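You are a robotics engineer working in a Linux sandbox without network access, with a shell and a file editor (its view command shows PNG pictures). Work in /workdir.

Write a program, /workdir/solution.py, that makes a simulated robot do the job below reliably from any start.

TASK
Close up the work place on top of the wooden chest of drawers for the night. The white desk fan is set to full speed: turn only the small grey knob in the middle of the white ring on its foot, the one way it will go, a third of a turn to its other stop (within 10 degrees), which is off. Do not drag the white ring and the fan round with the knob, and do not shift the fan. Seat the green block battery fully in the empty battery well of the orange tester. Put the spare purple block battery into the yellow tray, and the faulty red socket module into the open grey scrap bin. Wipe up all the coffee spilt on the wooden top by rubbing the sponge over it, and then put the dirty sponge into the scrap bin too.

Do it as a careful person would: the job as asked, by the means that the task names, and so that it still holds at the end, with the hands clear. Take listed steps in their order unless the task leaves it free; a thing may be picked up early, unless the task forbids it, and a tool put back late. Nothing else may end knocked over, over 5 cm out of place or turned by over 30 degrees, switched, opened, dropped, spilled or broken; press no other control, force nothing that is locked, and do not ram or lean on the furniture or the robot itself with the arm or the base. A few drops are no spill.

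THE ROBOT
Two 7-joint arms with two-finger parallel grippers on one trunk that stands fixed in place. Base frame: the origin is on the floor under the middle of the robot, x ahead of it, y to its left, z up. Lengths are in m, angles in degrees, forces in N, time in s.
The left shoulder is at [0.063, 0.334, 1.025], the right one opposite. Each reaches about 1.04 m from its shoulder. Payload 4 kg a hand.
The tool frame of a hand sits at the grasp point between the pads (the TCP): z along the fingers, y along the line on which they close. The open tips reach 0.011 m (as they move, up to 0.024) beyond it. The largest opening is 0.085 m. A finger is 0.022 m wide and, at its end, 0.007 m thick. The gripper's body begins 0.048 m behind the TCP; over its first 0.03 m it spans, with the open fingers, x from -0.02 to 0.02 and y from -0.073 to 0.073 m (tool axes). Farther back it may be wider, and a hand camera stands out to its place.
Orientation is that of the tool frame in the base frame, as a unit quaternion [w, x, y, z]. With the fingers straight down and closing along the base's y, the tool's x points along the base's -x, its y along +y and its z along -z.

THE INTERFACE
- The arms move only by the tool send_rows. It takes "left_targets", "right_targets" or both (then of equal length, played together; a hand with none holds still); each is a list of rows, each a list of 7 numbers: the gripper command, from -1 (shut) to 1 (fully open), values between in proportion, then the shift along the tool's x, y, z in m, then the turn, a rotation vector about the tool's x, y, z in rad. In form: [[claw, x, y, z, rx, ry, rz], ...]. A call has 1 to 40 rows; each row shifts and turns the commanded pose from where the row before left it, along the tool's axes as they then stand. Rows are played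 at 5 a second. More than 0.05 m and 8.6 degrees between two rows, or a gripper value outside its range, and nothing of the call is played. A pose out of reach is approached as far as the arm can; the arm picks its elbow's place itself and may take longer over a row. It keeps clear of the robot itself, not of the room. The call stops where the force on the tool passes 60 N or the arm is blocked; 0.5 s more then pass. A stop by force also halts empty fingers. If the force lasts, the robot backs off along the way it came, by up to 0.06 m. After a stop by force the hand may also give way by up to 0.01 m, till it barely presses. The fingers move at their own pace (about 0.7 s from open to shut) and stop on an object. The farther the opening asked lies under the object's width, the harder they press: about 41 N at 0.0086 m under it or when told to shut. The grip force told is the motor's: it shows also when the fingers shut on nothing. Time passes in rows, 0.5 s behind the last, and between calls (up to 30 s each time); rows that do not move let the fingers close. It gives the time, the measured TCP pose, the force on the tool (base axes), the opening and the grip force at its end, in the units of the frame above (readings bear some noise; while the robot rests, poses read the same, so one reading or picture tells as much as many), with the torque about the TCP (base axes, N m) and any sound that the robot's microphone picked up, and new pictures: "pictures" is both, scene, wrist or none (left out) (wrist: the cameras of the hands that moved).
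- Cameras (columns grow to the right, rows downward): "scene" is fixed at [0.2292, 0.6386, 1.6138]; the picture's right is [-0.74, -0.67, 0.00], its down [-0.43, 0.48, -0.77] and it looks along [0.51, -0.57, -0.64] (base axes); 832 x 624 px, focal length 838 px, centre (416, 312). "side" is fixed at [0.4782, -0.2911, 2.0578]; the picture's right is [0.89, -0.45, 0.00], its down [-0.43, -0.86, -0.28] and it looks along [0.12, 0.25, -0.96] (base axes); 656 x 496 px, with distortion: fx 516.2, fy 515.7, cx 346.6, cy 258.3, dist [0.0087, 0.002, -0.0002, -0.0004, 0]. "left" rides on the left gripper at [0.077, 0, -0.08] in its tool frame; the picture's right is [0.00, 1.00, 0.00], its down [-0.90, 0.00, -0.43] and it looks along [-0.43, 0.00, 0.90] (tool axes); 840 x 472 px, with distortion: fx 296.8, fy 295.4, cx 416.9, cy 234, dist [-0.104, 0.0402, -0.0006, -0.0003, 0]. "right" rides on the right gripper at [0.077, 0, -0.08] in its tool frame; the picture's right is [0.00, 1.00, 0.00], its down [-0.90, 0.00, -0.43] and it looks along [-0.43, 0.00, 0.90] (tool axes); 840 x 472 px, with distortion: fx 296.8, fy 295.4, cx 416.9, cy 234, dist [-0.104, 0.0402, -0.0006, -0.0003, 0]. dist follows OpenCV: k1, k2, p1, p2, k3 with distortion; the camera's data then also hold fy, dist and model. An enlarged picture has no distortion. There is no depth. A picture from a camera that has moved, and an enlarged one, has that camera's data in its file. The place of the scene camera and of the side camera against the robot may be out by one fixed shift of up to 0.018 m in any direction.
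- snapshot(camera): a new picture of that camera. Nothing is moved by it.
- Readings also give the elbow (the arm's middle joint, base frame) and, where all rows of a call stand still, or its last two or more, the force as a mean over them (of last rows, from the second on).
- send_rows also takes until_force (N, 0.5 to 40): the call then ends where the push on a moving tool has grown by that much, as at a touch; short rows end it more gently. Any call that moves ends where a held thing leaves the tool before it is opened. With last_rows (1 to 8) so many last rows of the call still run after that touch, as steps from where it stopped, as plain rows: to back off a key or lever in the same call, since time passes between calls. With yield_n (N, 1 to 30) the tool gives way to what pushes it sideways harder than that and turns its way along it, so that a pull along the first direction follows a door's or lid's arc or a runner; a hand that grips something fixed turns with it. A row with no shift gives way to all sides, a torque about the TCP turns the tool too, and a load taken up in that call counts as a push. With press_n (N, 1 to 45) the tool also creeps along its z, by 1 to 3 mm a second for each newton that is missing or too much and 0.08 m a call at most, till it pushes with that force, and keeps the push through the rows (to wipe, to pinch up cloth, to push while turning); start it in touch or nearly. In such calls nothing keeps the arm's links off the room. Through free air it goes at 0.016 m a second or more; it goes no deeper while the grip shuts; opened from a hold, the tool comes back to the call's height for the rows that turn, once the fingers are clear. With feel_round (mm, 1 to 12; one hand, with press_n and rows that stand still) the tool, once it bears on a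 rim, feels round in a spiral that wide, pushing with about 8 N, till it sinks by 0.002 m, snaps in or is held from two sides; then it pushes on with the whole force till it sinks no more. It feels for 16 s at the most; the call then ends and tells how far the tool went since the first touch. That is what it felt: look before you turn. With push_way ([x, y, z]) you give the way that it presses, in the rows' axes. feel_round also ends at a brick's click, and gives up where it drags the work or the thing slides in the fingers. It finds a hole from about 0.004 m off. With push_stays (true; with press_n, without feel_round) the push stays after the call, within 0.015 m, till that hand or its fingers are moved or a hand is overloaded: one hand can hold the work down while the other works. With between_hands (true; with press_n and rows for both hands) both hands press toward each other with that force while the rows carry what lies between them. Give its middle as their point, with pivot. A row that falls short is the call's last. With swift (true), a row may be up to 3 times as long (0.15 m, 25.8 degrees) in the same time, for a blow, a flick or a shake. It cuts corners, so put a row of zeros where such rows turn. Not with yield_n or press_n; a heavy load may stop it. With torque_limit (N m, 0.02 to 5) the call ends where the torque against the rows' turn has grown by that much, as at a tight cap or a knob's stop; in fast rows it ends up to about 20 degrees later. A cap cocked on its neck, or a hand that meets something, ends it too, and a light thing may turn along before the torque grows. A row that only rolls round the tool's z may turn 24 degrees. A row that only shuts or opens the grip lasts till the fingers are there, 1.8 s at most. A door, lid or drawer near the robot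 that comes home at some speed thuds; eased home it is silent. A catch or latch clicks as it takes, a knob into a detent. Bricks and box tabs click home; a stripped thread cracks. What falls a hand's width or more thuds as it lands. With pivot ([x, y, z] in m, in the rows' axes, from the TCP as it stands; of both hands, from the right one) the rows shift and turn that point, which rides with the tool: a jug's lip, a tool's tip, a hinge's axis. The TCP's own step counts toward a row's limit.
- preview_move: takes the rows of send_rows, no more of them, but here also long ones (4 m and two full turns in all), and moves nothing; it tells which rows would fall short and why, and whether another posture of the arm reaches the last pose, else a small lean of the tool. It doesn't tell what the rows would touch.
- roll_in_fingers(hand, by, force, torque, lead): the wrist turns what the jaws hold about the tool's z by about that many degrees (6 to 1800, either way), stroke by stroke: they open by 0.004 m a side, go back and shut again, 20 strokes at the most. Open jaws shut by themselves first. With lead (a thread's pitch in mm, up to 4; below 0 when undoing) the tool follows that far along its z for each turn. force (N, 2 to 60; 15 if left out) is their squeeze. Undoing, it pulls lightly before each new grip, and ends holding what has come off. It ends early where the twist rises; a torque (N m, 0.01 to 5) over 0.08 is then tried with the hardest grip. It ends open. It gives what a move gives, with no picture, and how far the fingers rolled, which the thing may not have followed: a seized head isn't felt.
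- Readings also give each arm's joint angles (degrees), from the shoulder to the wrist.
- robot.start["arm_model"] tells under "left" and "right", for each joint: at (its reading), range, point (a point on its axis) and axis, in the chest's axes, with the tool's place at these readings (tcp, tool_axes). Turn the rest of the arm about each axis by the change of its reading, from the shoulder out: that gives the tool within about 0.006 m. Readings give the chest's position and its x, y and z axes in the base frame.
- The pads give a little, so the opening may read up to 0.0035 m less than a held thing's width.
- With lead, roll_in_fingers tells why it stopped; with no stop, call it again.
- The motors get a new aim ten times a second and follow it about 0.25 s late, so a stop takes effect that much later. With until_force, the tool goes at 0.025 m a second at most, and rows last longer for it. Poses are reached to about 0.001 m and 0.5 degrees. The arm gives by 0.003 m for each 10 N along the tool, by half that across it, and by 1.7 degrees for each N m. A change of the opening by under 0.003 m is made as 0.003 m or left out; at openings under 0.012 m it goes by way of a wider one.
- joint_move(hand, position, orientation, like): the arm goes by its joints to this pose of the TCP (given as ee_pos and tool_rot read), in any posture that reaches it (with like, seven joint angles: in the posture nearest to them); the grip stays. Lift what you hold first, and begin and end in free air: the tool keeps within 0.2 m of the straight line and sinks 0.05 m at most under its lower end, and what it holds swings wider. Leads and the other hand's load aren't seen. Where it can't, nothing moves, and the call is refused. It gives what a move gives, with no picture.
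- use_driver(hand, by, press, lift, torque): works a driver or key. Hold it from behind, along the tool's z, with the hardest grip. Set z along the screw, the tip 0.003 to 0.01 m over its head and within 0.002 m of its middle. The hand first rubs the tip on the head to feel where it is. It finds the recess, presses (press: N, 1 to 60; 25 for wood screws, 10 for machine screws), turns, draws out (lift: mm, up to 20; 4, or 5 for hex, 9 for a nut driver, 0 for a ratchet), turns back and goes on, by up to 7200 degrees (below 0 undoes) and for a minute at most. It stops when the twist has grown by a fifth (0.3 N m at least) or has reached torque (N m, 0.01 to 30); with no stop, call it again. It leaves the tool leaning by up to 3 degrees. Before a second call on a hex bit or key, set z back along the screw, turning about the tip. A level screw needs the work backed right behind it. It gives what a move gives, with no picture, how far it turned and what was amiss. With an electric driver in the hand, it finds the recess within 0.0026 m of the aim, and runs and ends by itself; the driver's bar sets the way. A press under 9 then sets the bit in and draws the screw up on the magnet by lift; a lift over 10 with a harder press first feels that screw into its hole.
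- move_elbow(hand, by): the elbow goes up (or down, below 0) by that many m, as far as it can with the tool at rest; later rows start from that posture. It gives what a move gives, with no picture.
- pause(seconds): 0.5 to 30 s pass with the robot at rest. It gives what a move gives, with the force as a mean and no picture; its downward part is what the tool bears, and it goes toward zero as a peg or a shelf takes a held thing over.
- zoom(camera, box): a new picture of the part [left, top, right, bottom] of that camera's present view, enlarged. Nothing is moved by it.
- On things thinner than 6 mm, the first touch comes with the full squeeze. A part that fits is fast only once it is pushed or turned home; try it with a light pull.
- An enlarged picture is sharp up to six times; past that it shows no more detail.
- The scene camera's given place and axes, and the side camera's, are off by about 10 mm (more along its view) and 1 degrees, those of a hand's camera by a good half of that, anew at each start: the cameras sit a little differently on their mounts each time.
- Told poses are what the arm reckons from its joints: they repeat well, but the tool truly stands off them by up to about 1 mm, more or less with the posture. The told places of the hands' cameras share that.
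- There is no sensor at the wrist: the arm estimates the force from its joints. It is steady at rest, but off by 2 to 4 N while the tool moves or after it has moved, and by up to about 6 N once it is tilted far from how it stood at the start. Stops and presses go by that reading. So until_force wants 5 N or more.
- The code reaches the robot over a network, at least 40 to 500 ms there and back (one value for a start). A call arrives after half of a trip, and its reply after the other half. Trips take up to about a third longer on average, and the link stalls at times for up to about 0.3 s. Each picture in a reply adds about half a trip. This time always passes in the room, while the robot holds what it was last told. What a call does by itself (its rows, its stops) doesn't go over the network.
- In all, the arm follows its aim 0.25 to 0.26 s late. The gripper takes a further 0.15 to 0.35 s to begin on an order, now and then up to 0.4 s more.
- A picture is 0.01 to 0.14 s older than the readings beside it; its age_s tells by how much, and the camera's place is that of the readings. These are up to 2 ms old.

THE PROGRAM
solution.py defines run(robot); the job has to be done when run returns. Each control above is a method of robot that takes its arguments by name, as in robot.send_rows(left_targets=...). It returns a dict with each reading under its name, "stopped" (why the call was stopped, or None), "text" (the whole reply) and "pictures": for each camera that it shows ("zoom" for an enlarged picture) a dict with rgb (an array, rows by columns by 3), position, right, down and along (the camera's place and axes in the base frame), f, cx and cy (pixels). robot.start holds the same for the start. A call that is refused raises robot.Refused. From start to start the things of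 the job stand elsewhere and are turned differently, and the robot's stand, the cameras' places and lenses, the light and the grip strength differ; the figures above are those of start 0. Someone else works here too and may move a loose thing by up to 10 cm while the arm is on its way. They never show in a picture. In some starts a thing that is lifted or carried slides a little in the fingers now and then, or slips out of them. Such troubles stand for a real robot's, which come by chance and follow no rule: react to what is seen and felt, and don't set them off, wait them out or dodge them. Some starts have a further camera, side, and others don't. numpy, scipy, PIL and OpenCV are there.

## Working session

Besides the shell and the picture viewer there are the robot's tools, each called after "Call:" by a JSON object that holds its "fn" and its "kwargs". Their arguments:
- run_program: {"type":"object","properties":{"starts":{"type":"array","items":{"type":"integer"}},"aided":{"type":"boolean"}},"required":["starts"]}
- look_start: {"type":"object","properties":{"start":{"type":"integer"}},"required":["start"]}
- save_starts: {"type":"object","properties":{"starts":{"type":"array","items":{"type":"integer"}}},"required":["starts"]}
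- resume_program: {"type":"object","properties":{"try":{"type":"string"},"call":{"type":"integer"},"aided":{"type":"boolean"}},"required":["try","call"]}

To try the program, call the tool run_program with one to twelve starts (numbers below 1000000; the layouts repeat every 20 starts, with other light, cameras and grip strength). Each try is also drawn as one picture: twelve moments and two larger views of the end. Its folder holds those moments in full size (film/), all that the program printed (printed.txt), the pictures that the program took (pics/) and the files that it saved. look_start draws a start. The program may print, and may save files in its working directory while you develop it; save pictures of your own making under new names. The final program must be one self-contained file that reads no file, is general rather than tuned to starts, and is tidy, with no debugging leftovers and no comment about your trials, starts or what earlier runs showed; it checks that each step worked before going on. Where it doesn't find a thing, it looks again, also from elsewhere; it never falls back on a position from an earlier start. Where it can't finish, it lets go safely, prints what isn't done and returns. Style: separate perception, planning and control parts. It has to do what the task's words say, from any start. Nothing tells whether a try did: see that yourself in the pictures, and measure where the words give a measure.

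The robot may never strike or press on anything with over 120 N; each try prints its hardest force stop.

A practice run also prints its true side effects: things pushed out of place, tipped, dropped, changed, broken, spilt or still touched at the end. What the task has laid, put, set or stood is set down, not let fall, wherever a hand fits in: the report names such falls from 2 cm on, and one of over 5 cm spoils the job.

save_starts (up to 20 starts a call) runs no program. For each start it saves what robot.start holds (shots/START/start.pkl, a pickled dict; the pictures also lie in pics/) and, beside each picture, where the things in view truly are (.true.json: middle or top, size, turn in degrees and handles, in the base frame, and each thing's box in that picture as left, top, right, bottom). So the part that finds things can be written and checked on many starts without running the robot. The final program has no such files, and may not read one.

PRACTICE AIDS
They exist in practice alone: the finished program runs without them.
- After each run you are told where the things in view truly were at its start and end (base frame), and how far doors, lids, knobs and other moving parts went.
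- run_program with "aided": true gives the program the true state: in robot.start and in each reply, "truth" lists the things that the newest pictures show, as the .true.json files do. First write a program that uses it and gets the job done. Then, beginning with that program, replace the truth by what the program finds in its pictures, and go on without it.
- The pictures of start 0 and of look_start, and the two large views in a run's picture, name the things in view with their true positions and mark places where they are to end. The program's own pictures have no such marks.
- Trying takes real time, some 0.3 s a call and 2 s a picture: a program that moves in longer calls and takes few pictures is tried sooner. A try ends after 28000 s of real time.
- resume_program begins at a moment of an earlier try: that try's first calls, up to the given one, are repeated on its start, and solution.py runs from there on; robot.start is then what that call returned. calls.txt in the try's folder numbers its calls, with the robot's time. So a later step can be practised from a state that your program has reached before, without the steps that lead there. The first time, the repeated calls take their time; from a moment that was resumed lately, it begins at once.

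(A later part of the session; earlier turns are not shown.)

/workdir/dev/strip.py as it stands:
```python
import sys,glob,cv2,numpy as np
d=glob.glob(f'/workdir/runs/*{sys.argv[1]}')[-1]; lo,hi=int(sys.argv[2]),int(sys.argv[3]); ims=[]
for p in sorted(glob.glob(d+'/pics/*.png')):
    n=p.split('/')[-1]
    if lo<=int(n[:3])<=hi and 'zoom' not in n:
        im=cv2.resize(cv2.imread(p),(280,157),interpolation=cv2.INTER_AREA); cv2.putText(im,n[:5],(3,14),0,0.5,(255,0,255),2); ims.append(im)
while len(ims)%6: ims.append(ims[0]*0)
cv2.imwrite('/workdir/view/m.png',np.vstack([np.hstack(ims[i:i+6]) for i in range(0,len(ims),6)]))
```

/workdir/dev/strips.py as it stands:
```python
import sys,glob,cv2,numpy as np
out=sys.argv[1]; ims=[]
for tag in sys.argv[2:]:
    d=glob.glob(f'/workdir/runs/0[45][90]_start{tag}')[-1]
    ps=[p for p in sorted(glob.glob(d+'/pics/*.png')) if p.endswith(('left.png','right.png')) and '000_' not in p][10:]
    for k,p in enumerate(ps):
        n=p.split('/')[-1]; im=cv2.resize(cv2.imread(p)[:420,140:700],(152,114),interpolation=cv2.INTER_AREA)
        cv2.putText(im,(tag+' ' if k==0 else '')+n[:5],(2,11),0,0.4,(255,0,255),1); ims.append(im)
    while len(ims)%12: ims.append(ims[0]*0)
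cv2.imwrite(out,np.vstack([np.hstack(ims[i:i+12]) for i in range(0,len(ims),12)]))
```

View /workdir/view/s1.png

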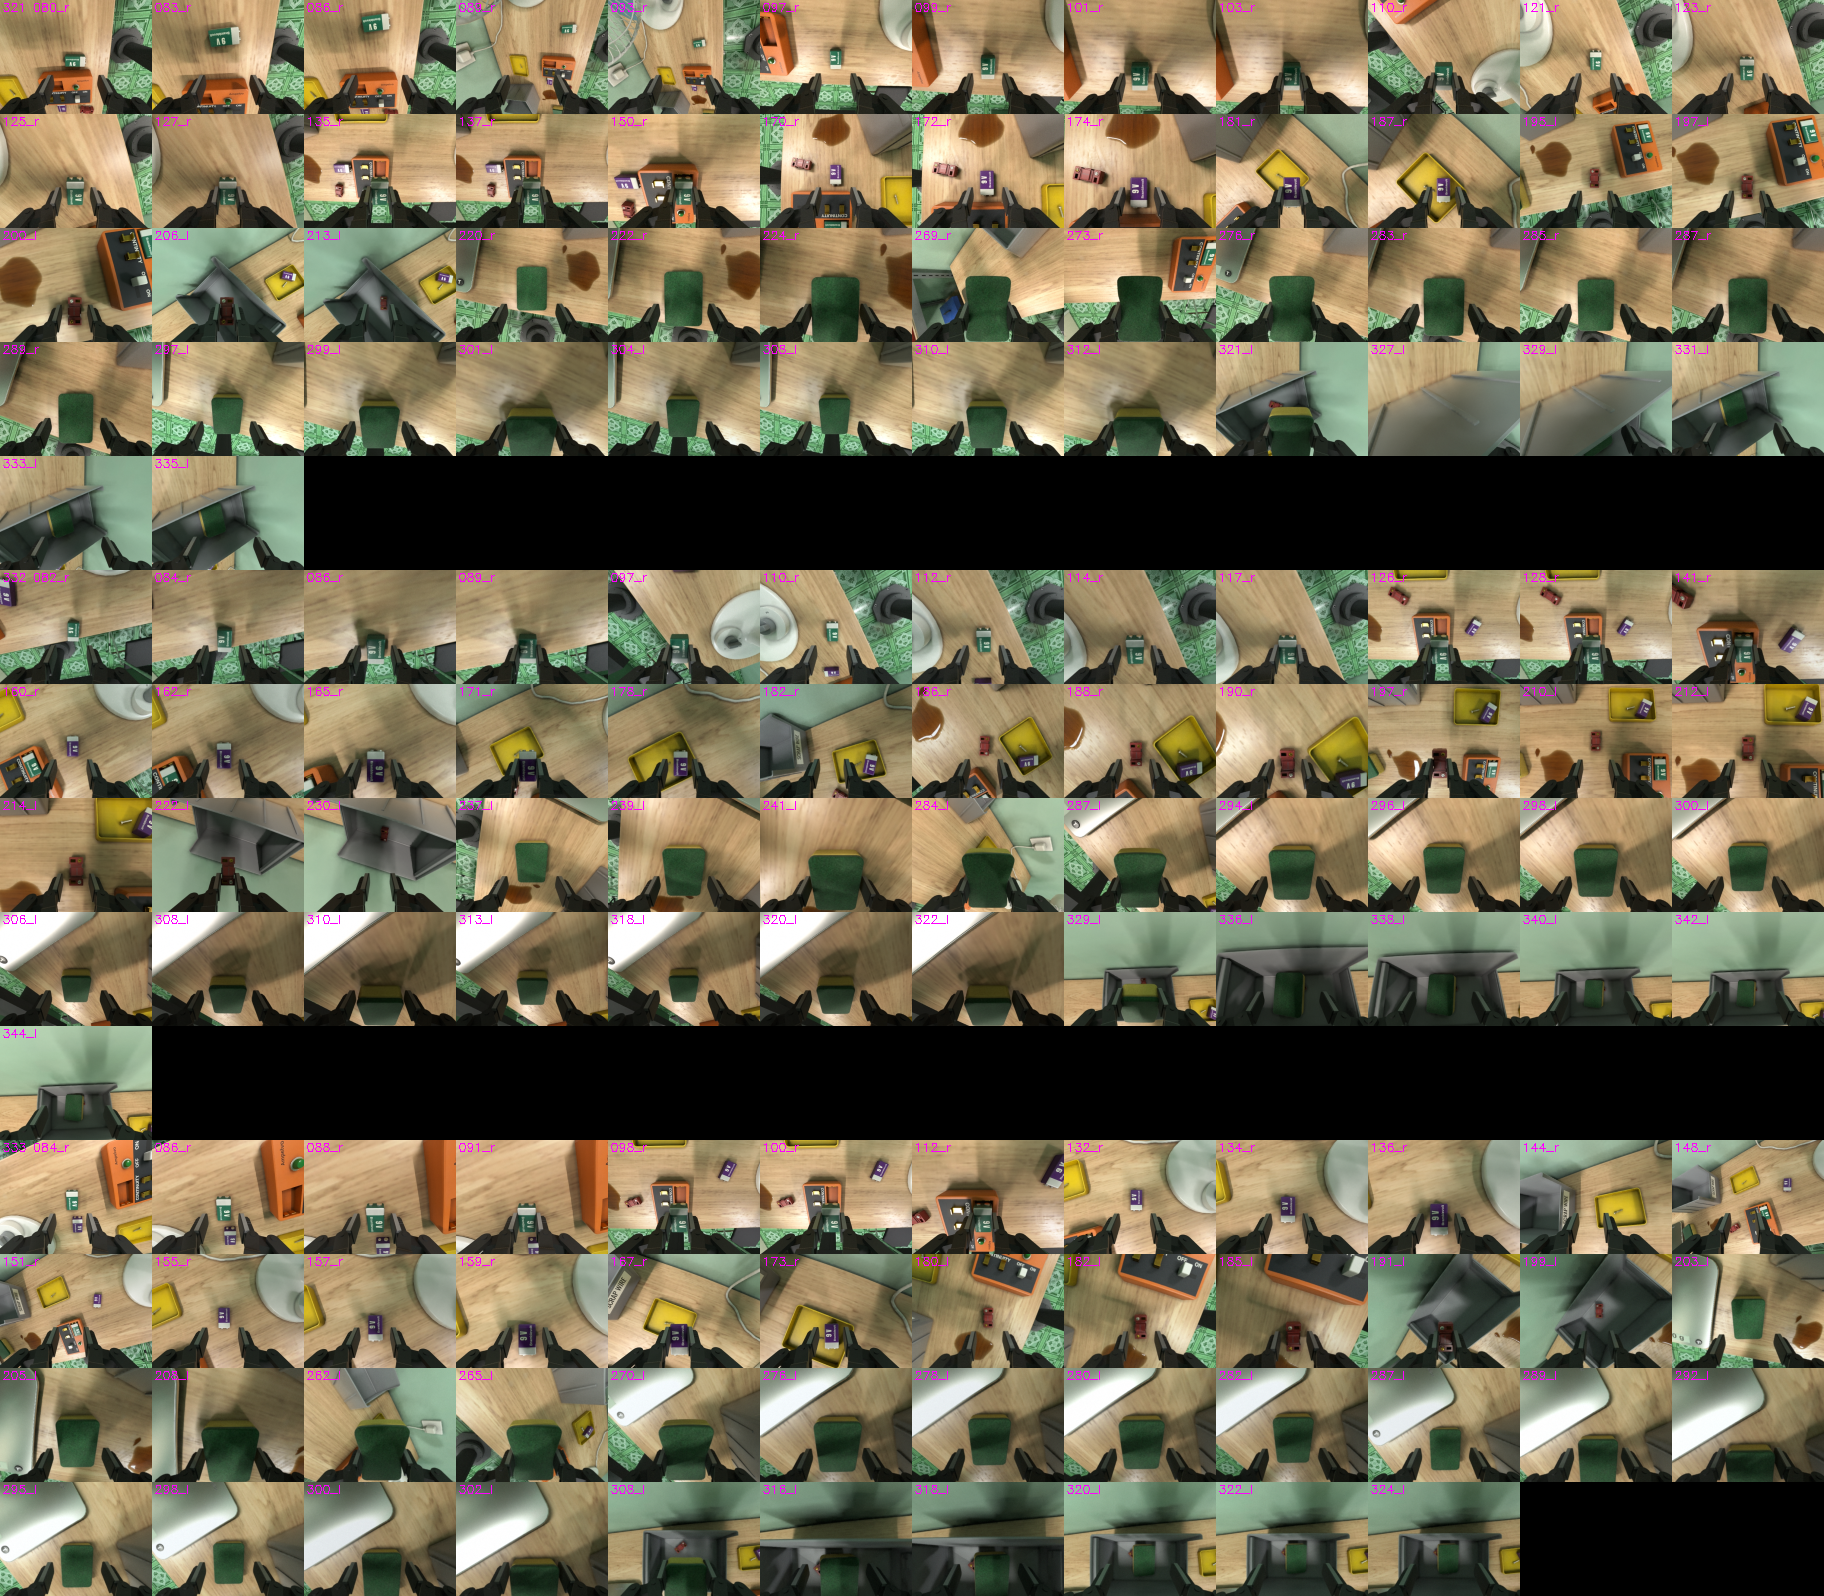

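View /workdir/view/s2.png

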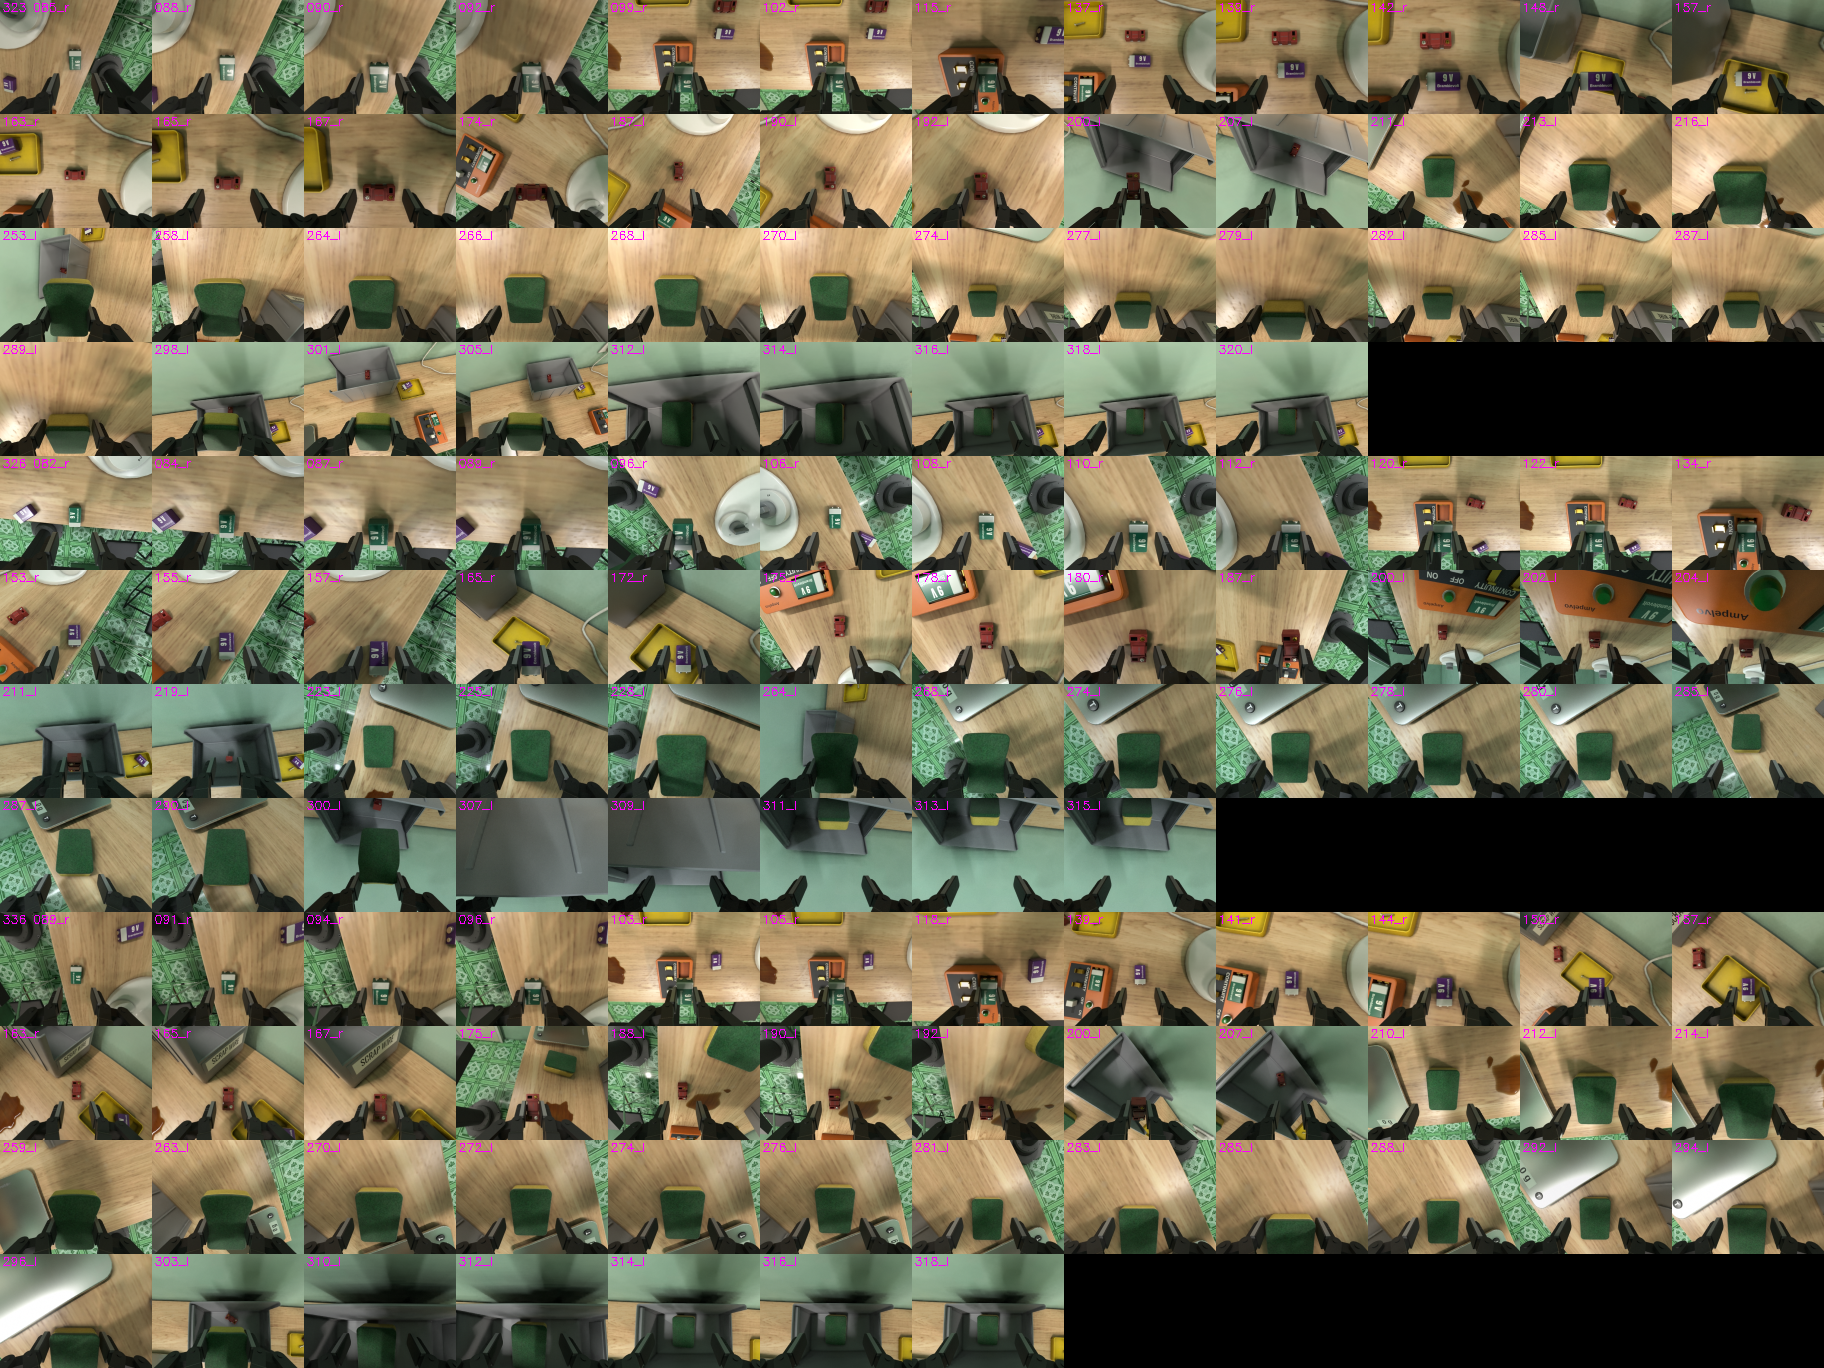

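View /workdir/view/s3.png

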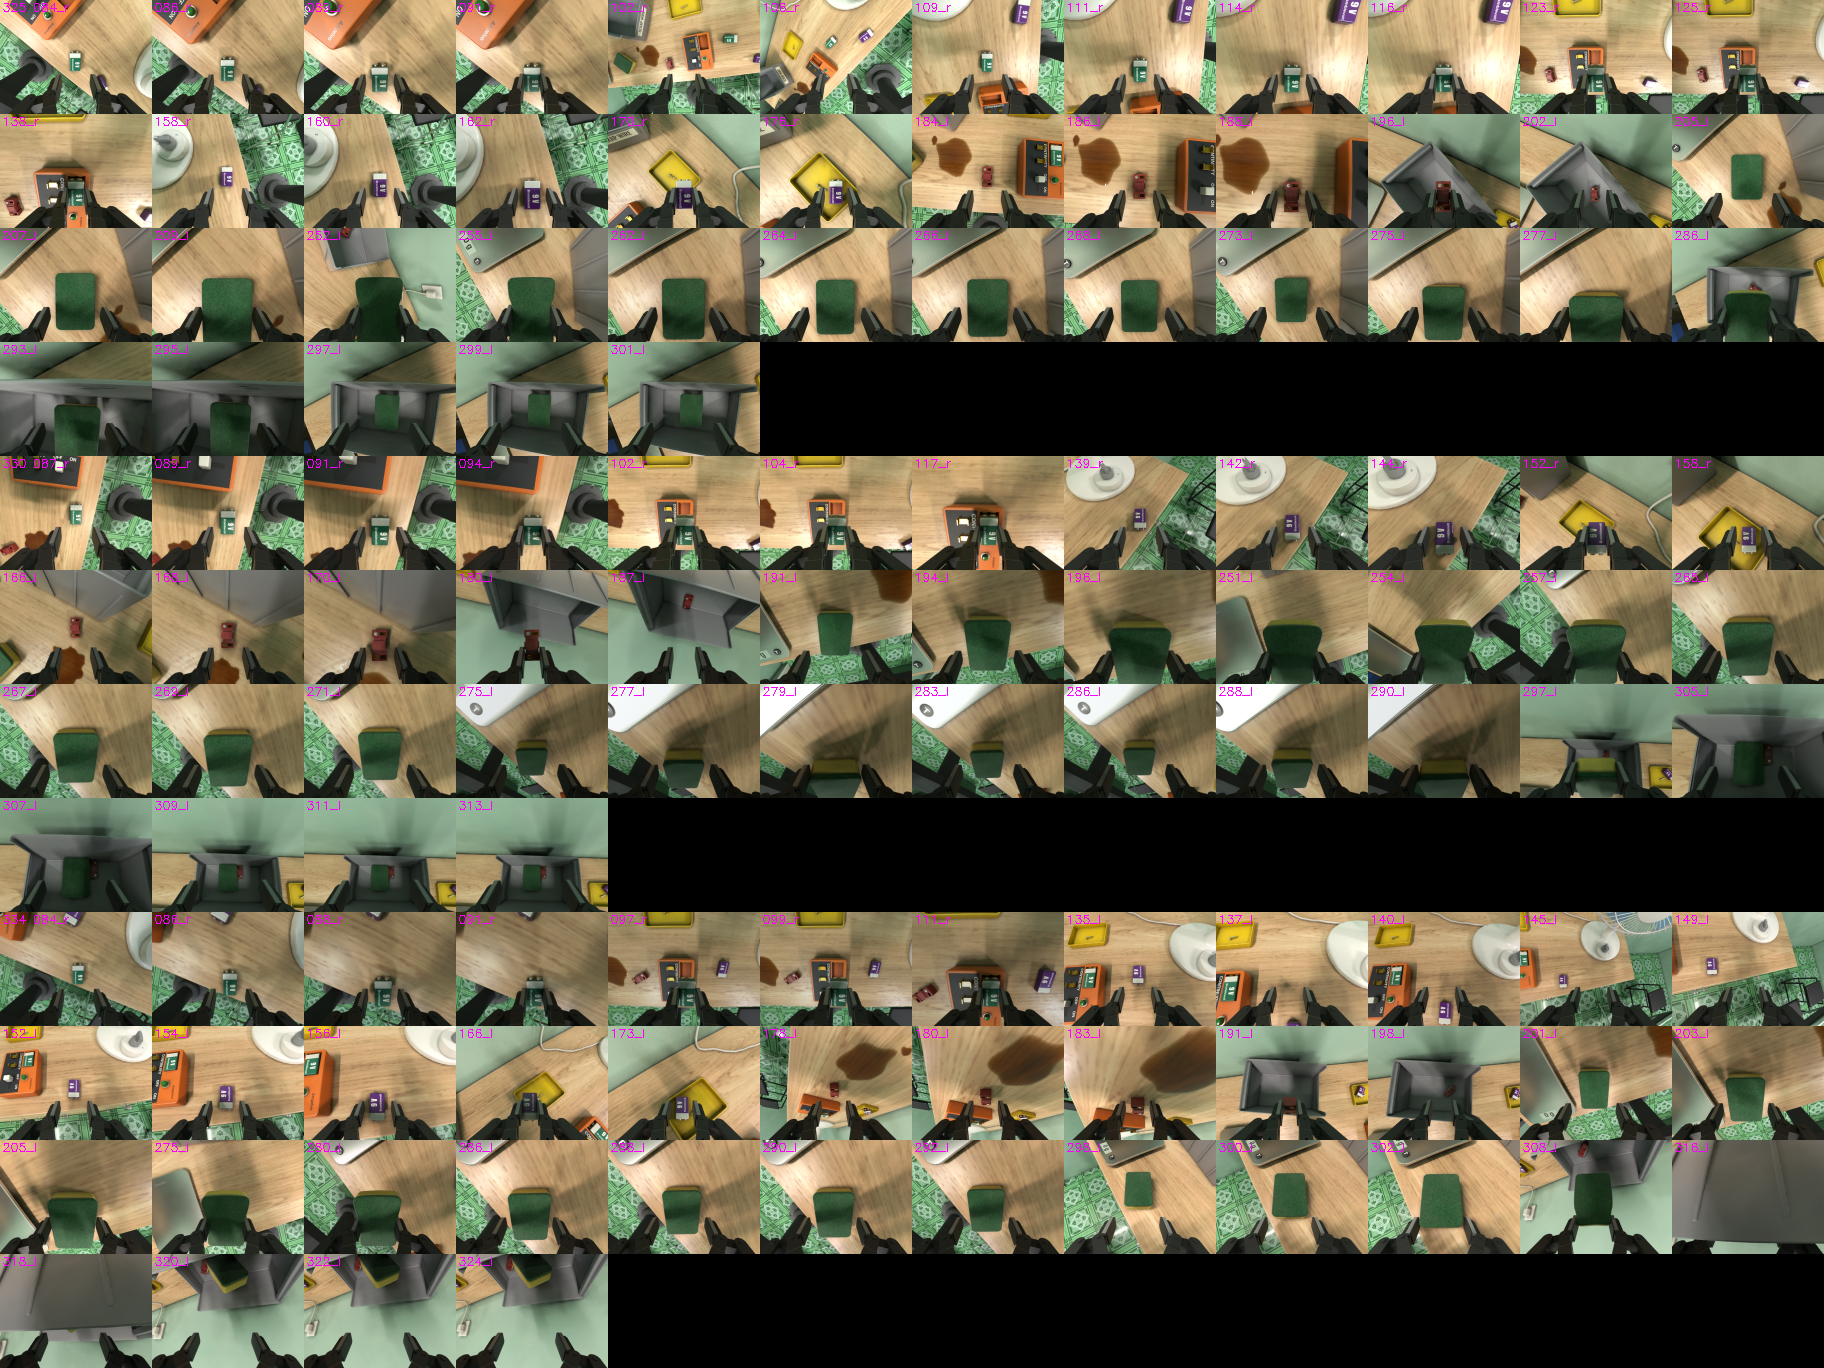

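View /workdir/view/s4.png

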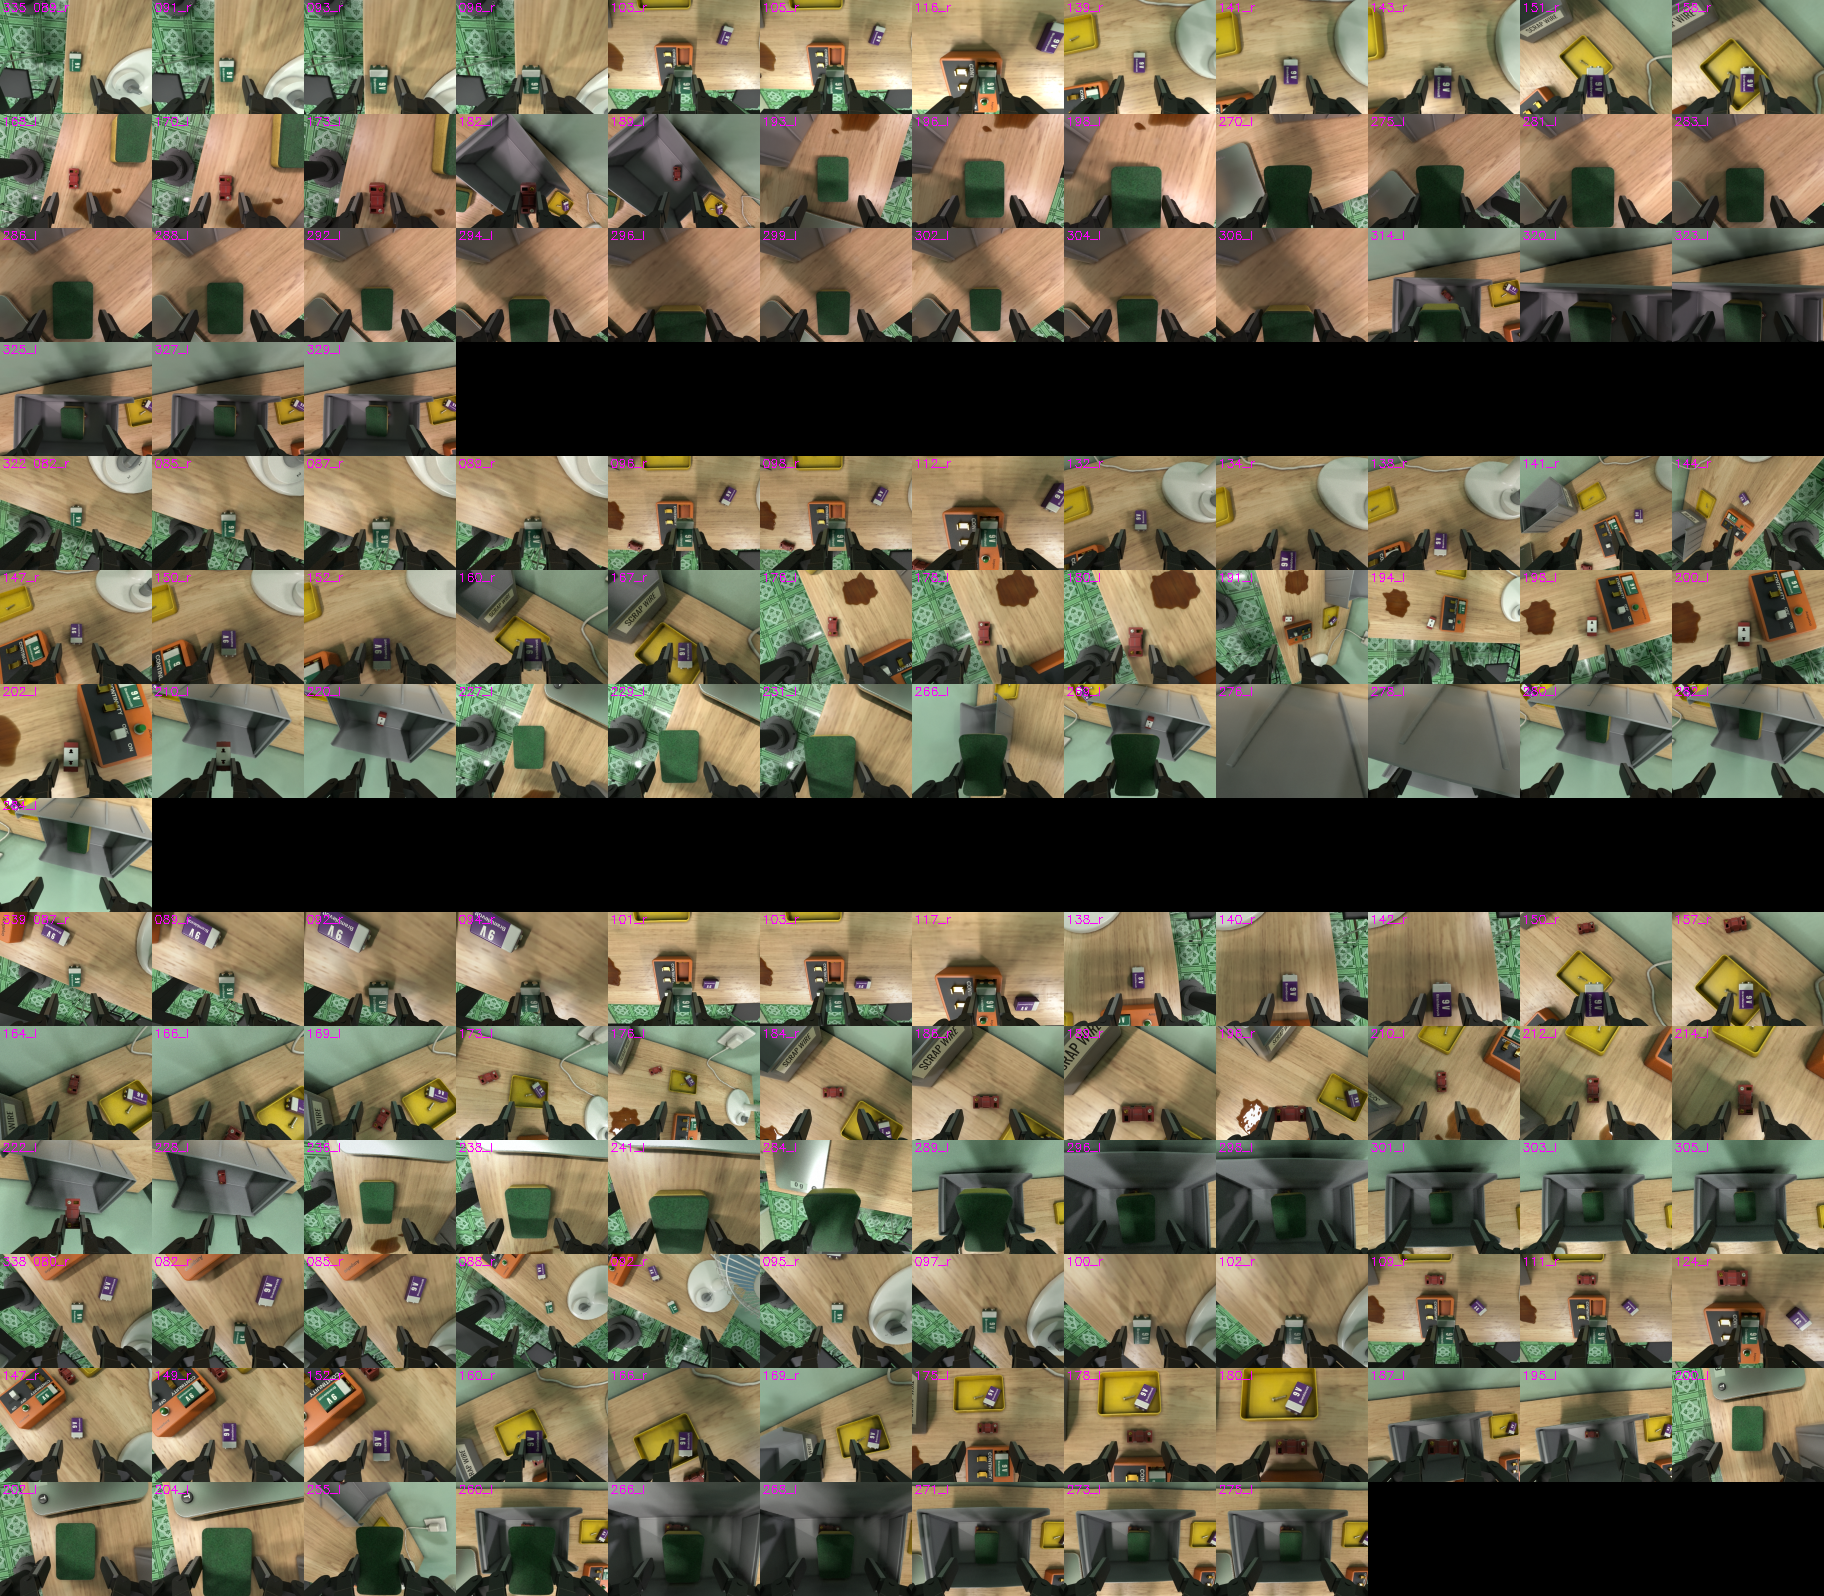

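```bash
cd /workdir; python3 dev/strips.py view/s5.png 320 324 328 329 331 337; md5sum solution.py runs/050_start339/solution.py; grep -n -i -E "start [0-9]|trial|debug|TODO|print\(" solution.py; sed -n 1,8p solution.py
```

```text
8de53a5fe8b090700f3d77be54bff30d  solution.py
8de53a5fe8b090700f3d77be54bff30d  runs/050_start339/solution.py
2584:            print(f'Not done: {name} ({fault}).')
2589:        print(f'Not done: take the hands away ({fault}).')
"""Close up the work place: fan off, batteries and module put away, coffee wiped up.

The file has five parts: geometry, perception, planning, control and the job itself.
Lengths are in metres, angles in degrees and forces in newtons. A pose is a 4 x 4 matrix.
"""
import copy
import itertools
import re
```

View /workdir/view/s5.png

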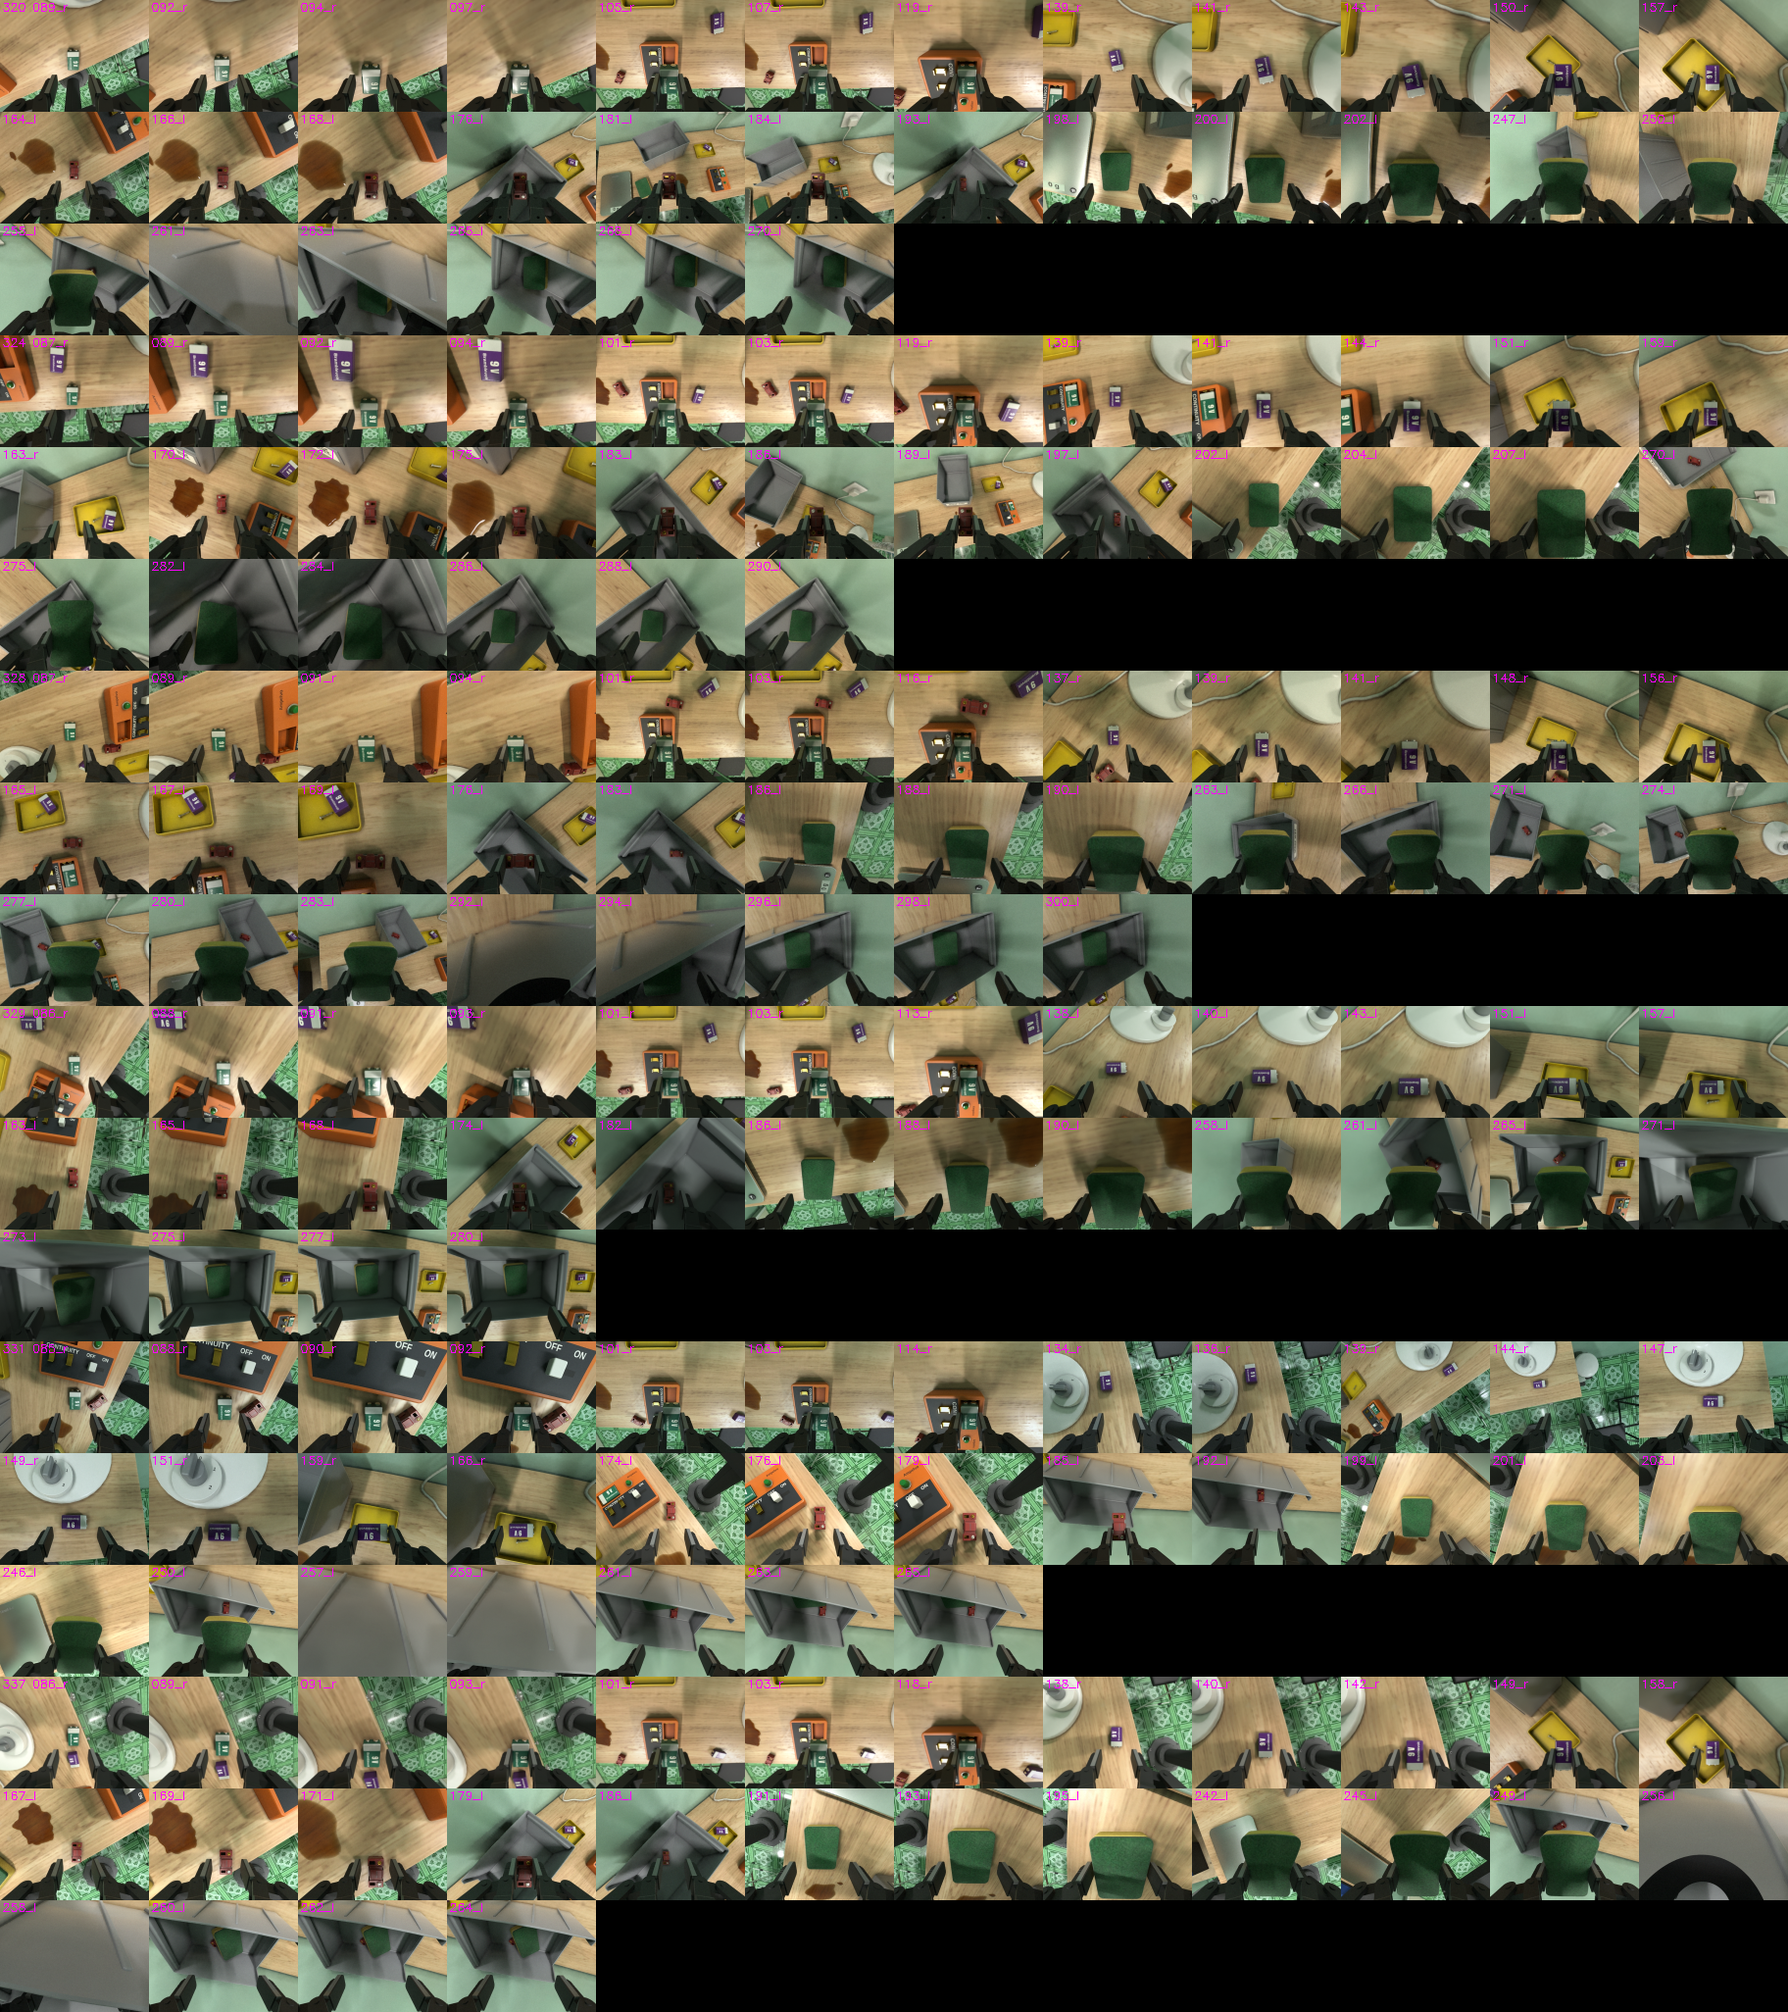

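Call:
{"fn": "run_program", "kwargs": {"starts": [347,354]}}

```text
start 347: the program ran to its end; ended at 440 s after 283 calls; force stops 0; side effects: none; picture: runs/052_start347/film.png
truly, at the start (base frame, m): desk fan speed dial middle [0.697, -0.413, 0.887], turned to 120.0 degrees (shut 0.0, open 120.0); block battery middle [0.727, -0.006, 0.848], turned 6.0 degrees; battery well top [0.681, -0.115, 0.86], turned 180.0 degrees; block battery middle [0.799, -0.232, 0.848], turned -121.0 degrees; parts tray middle [0.84, -0.07, 0.848], turned -90.0 degrees; socket module middle [0.658, -0.004, 0.849], turned 32.0 degrees; scrap bin middle [0.903, 0.165, 0.902], turned -170.0 degrees; sponge middle [0.629, 0.306, 0.856]; tester switch middle [0.624, -0.074, 0.881], slid to 0.0 (shut 0.0, open 0.016)
truly, at the end (base frame, m): desk fan speed dial middle [0.697, -0.413, 0.887], turned to 0.1 degrees (shut 0.0, open 120.0); block battery middle [0.676, -0.115, 0.868], turned 180.0 degrees; battery well top [0.677, -0.116, 0.86], turned 179.0 degrees; block battery middle [0.855, -0.063, 0.85], turned -75.0 degrees; parts tray middle [0.84, -0.07, 0.848], turned -90.0 degrees; socket module middle [0.913, 0.141, 0.853], turned 101.0 degrees; scrap bin middle [0.903, 0.165, 0.902], turned -170.0 degrees; sponge middle [0.926, 0.157, 0.878]; desk fan vanes middle [0.724, -0.421, 1.105], turned to 478681.6 degrees (shut 0.0, open 180.0); kitchen scale tare button middle [0.584, 0.415, 0.859], slid to -0.0 (shut 0.0, open 0.002); desk fan middle [0.764, -0.432, 1.039], turned -105.0 degrees; kitchen scale middle [0.67, 0.47, 0.849], turned -90.0 degrees; tester switch middle [0.621, -0.074, 0.881], slid to 0.0 (shut 0.0, open 0.016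); continuity tester middle [0.646, -0.091, 0.861], turned 179.0 degrees
truly, parts that move: desk fan speed dial turns from 0 (shut) to 120 (open) degrees: 120 at the start, 0.1 to 120 on the way, 0.1 at the end; tester switch slides from 0 (shut) to 16 (open) mm: 0 at the start, 0 to 0 on the way, 0 at the end; desk fan vanes turns from 0 (shut) to 180 (open) degrees: 109998 at the start, 109998 to 478682 on the way, 478682 at the end; kitchen scale tare button slides from 0 (shut) to 2 (open) mm: -0 at the start, -0 to -0 on the way, -0 at the end; top left drawer unit drawer slides from 0 (shut) to 353 (open) mm: 0 at the start, 0 to 0 on the way, 0 at the end; brass terminal screw turns from 0 (shut) to 720 (open) degrees: 0 at the start, 0 to 0 on the way, 0 at the end; silver terminal screw turns from 0 (shut) to 720 (open) degrees: 0 at the start, 0 to 0 on the way, -0 at the end; top right drawer unit drawer slides from 0 (shut) to 353 (open) mm: 0 at the start, 0 to 0 on the way, 0 at the end

start 354: the program ran to its end; ended at 430 s after 262 calls; force stops 0; side effects: none; picture: runs/052_start354/film.png
truly, at the start (base frame, m): desk fan speed dial middle [0.747, -0.413, 0.887], turned to 120.0 degrees (shut 0.0, open 120.0); block battery middle [0.621, -0.286, 0.848], turned -155.0 degrees; battery well top [0.731, -0.115, 0.86], turned 180.0 degrees; block battery middle [0.734, -0.225, 0.848], turned -4.0 degrees; parts tray middle [0.89, -0.07, 0.848], turned -90.0 degrees; socket module middle [0.704, 0.026, 0.849], turned 118.0 degrees; scrap bin middle [0.95, 0.277, 0.902], turned -11.0 degrees; sponge middle [0.665, 0.315, 0.856]
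truly, at the end (base frame, m): desk fan speed dial middle [0.747, -0.413, 0.887], turned to 0.0 degrees (shut 0.0, open 120.0); block battery middle [0.728, -0.115, 0.868], turned 180.0 degrees; battery well top [0.728, -0.115, 0.86], turned 179.0 degrees; block battery middle [0.902, -0.047, 0.85], turned -35.0 degrees; parts tray middle [0.89, -0.07, 0.848], turned -90.0 degrees; socket module middle [0.961, 0.233, 0.853], turned -16.0 degrees; scrap bin middle [0.95, 0.277, 0.902], turned -11.0 degrees; sponge middle [0.965, 0.279, 0.897]; desk fan vanes middle [0.774, -0.42, 1.105], turned to 509758.2 degrees (shut 0.0, open 180.0); kitchen scale tare button middle [0.634, 0.415, 0.859], slid to -0.0 (shut 0.0, open 0.002); kitchen scale middle [0.72, 0.47, 0.849], turned -90.0 degrees; desk fan middle [0.815, -0.431, 1.039], turned -105.0 degrees; tester switch middle [0.672, -0.074, 0.881], slid to 0.0 (shut 0.0, open 0.016)
truly, parts that move: desk fan speed dial turns from 0 (shut) to 120 (open) degrees: 120 at the start, -0 to 120 on the way, 0 at the end; desk fan vanes turns from 0 (shut) to 180 (open) degrees: 108903 at the start, 108903 to 509758 on the way, 509758 at the end; tester switch slides from 0 (shut) to 16 (open) mm: 0 at the start, 0 to 0 on the way, 0 at the end; kitchen scale tare button slides from 0 (shut) to 2 (open) mm: -0 at the start, -0 to -0 on the way, -0 at the end; top left drawer unit drawer slides from 0 (shut) to 353 (open) mm: 0 at the start, 0 to 0 on the way, 0 at the end; brass terminal screw turns from 0 (shut) to 720 (open) degrees: 0 at the start, 0 to 0 on the way, 0 at the end; silver terminal screw turns from 0 (shut) to 720 (open) degrees: 0 at the start, 0 to 0 on the way, 0 at the end; top right drawer unit drawer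 slides from 0 (shut) to 353 (open) mm: 0 at the start, 0 to 0 on the way, 0 at the end
```

```bash
cd /workdir && md5sum solution.py dev/final_049.py && ls runs | tail -5 && for r in runs/052_start347 runs/052_start354; do echo "== $r"; cat $r/printed.txt; done
```

```text
8de53a5fe8b090700f3d77be54bff30d  solution.py
8de53a5fe8b090700f3d77be54bff30d  dev/final_049.py
050_start338
050_start339
051_start327
052_start347
052_start354
== runs/052_start347
== runs/052_start354
```

```bash
cd /workdir && python3 dev/spot.py 052 && cp view/m.png view/spot052.png && python3 dev/strip.py 052_start347 80 330 && cp view/m.png view/strip347.png && python3 dev/strip.py 052_start354 80 330 && cp view/m.png view/strip354.png && ls -la view/spot052.png view/strip347.png view/strip354.png
```

```text
347 wipe between pictures 214 251 site seen afterwards 1.000
354 wipe between pictures 205 243 site seen afterwards 1.000
-rw-r--r-- 1 agent agent  238546 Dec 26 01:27 view/spot052.png
-rw-r--r-- 1 agent agent 3170253 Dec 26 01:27 view/strip347.png
-rw-r--r-- 1 agent agent 2976296 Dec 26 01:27 view/strip354.png
```

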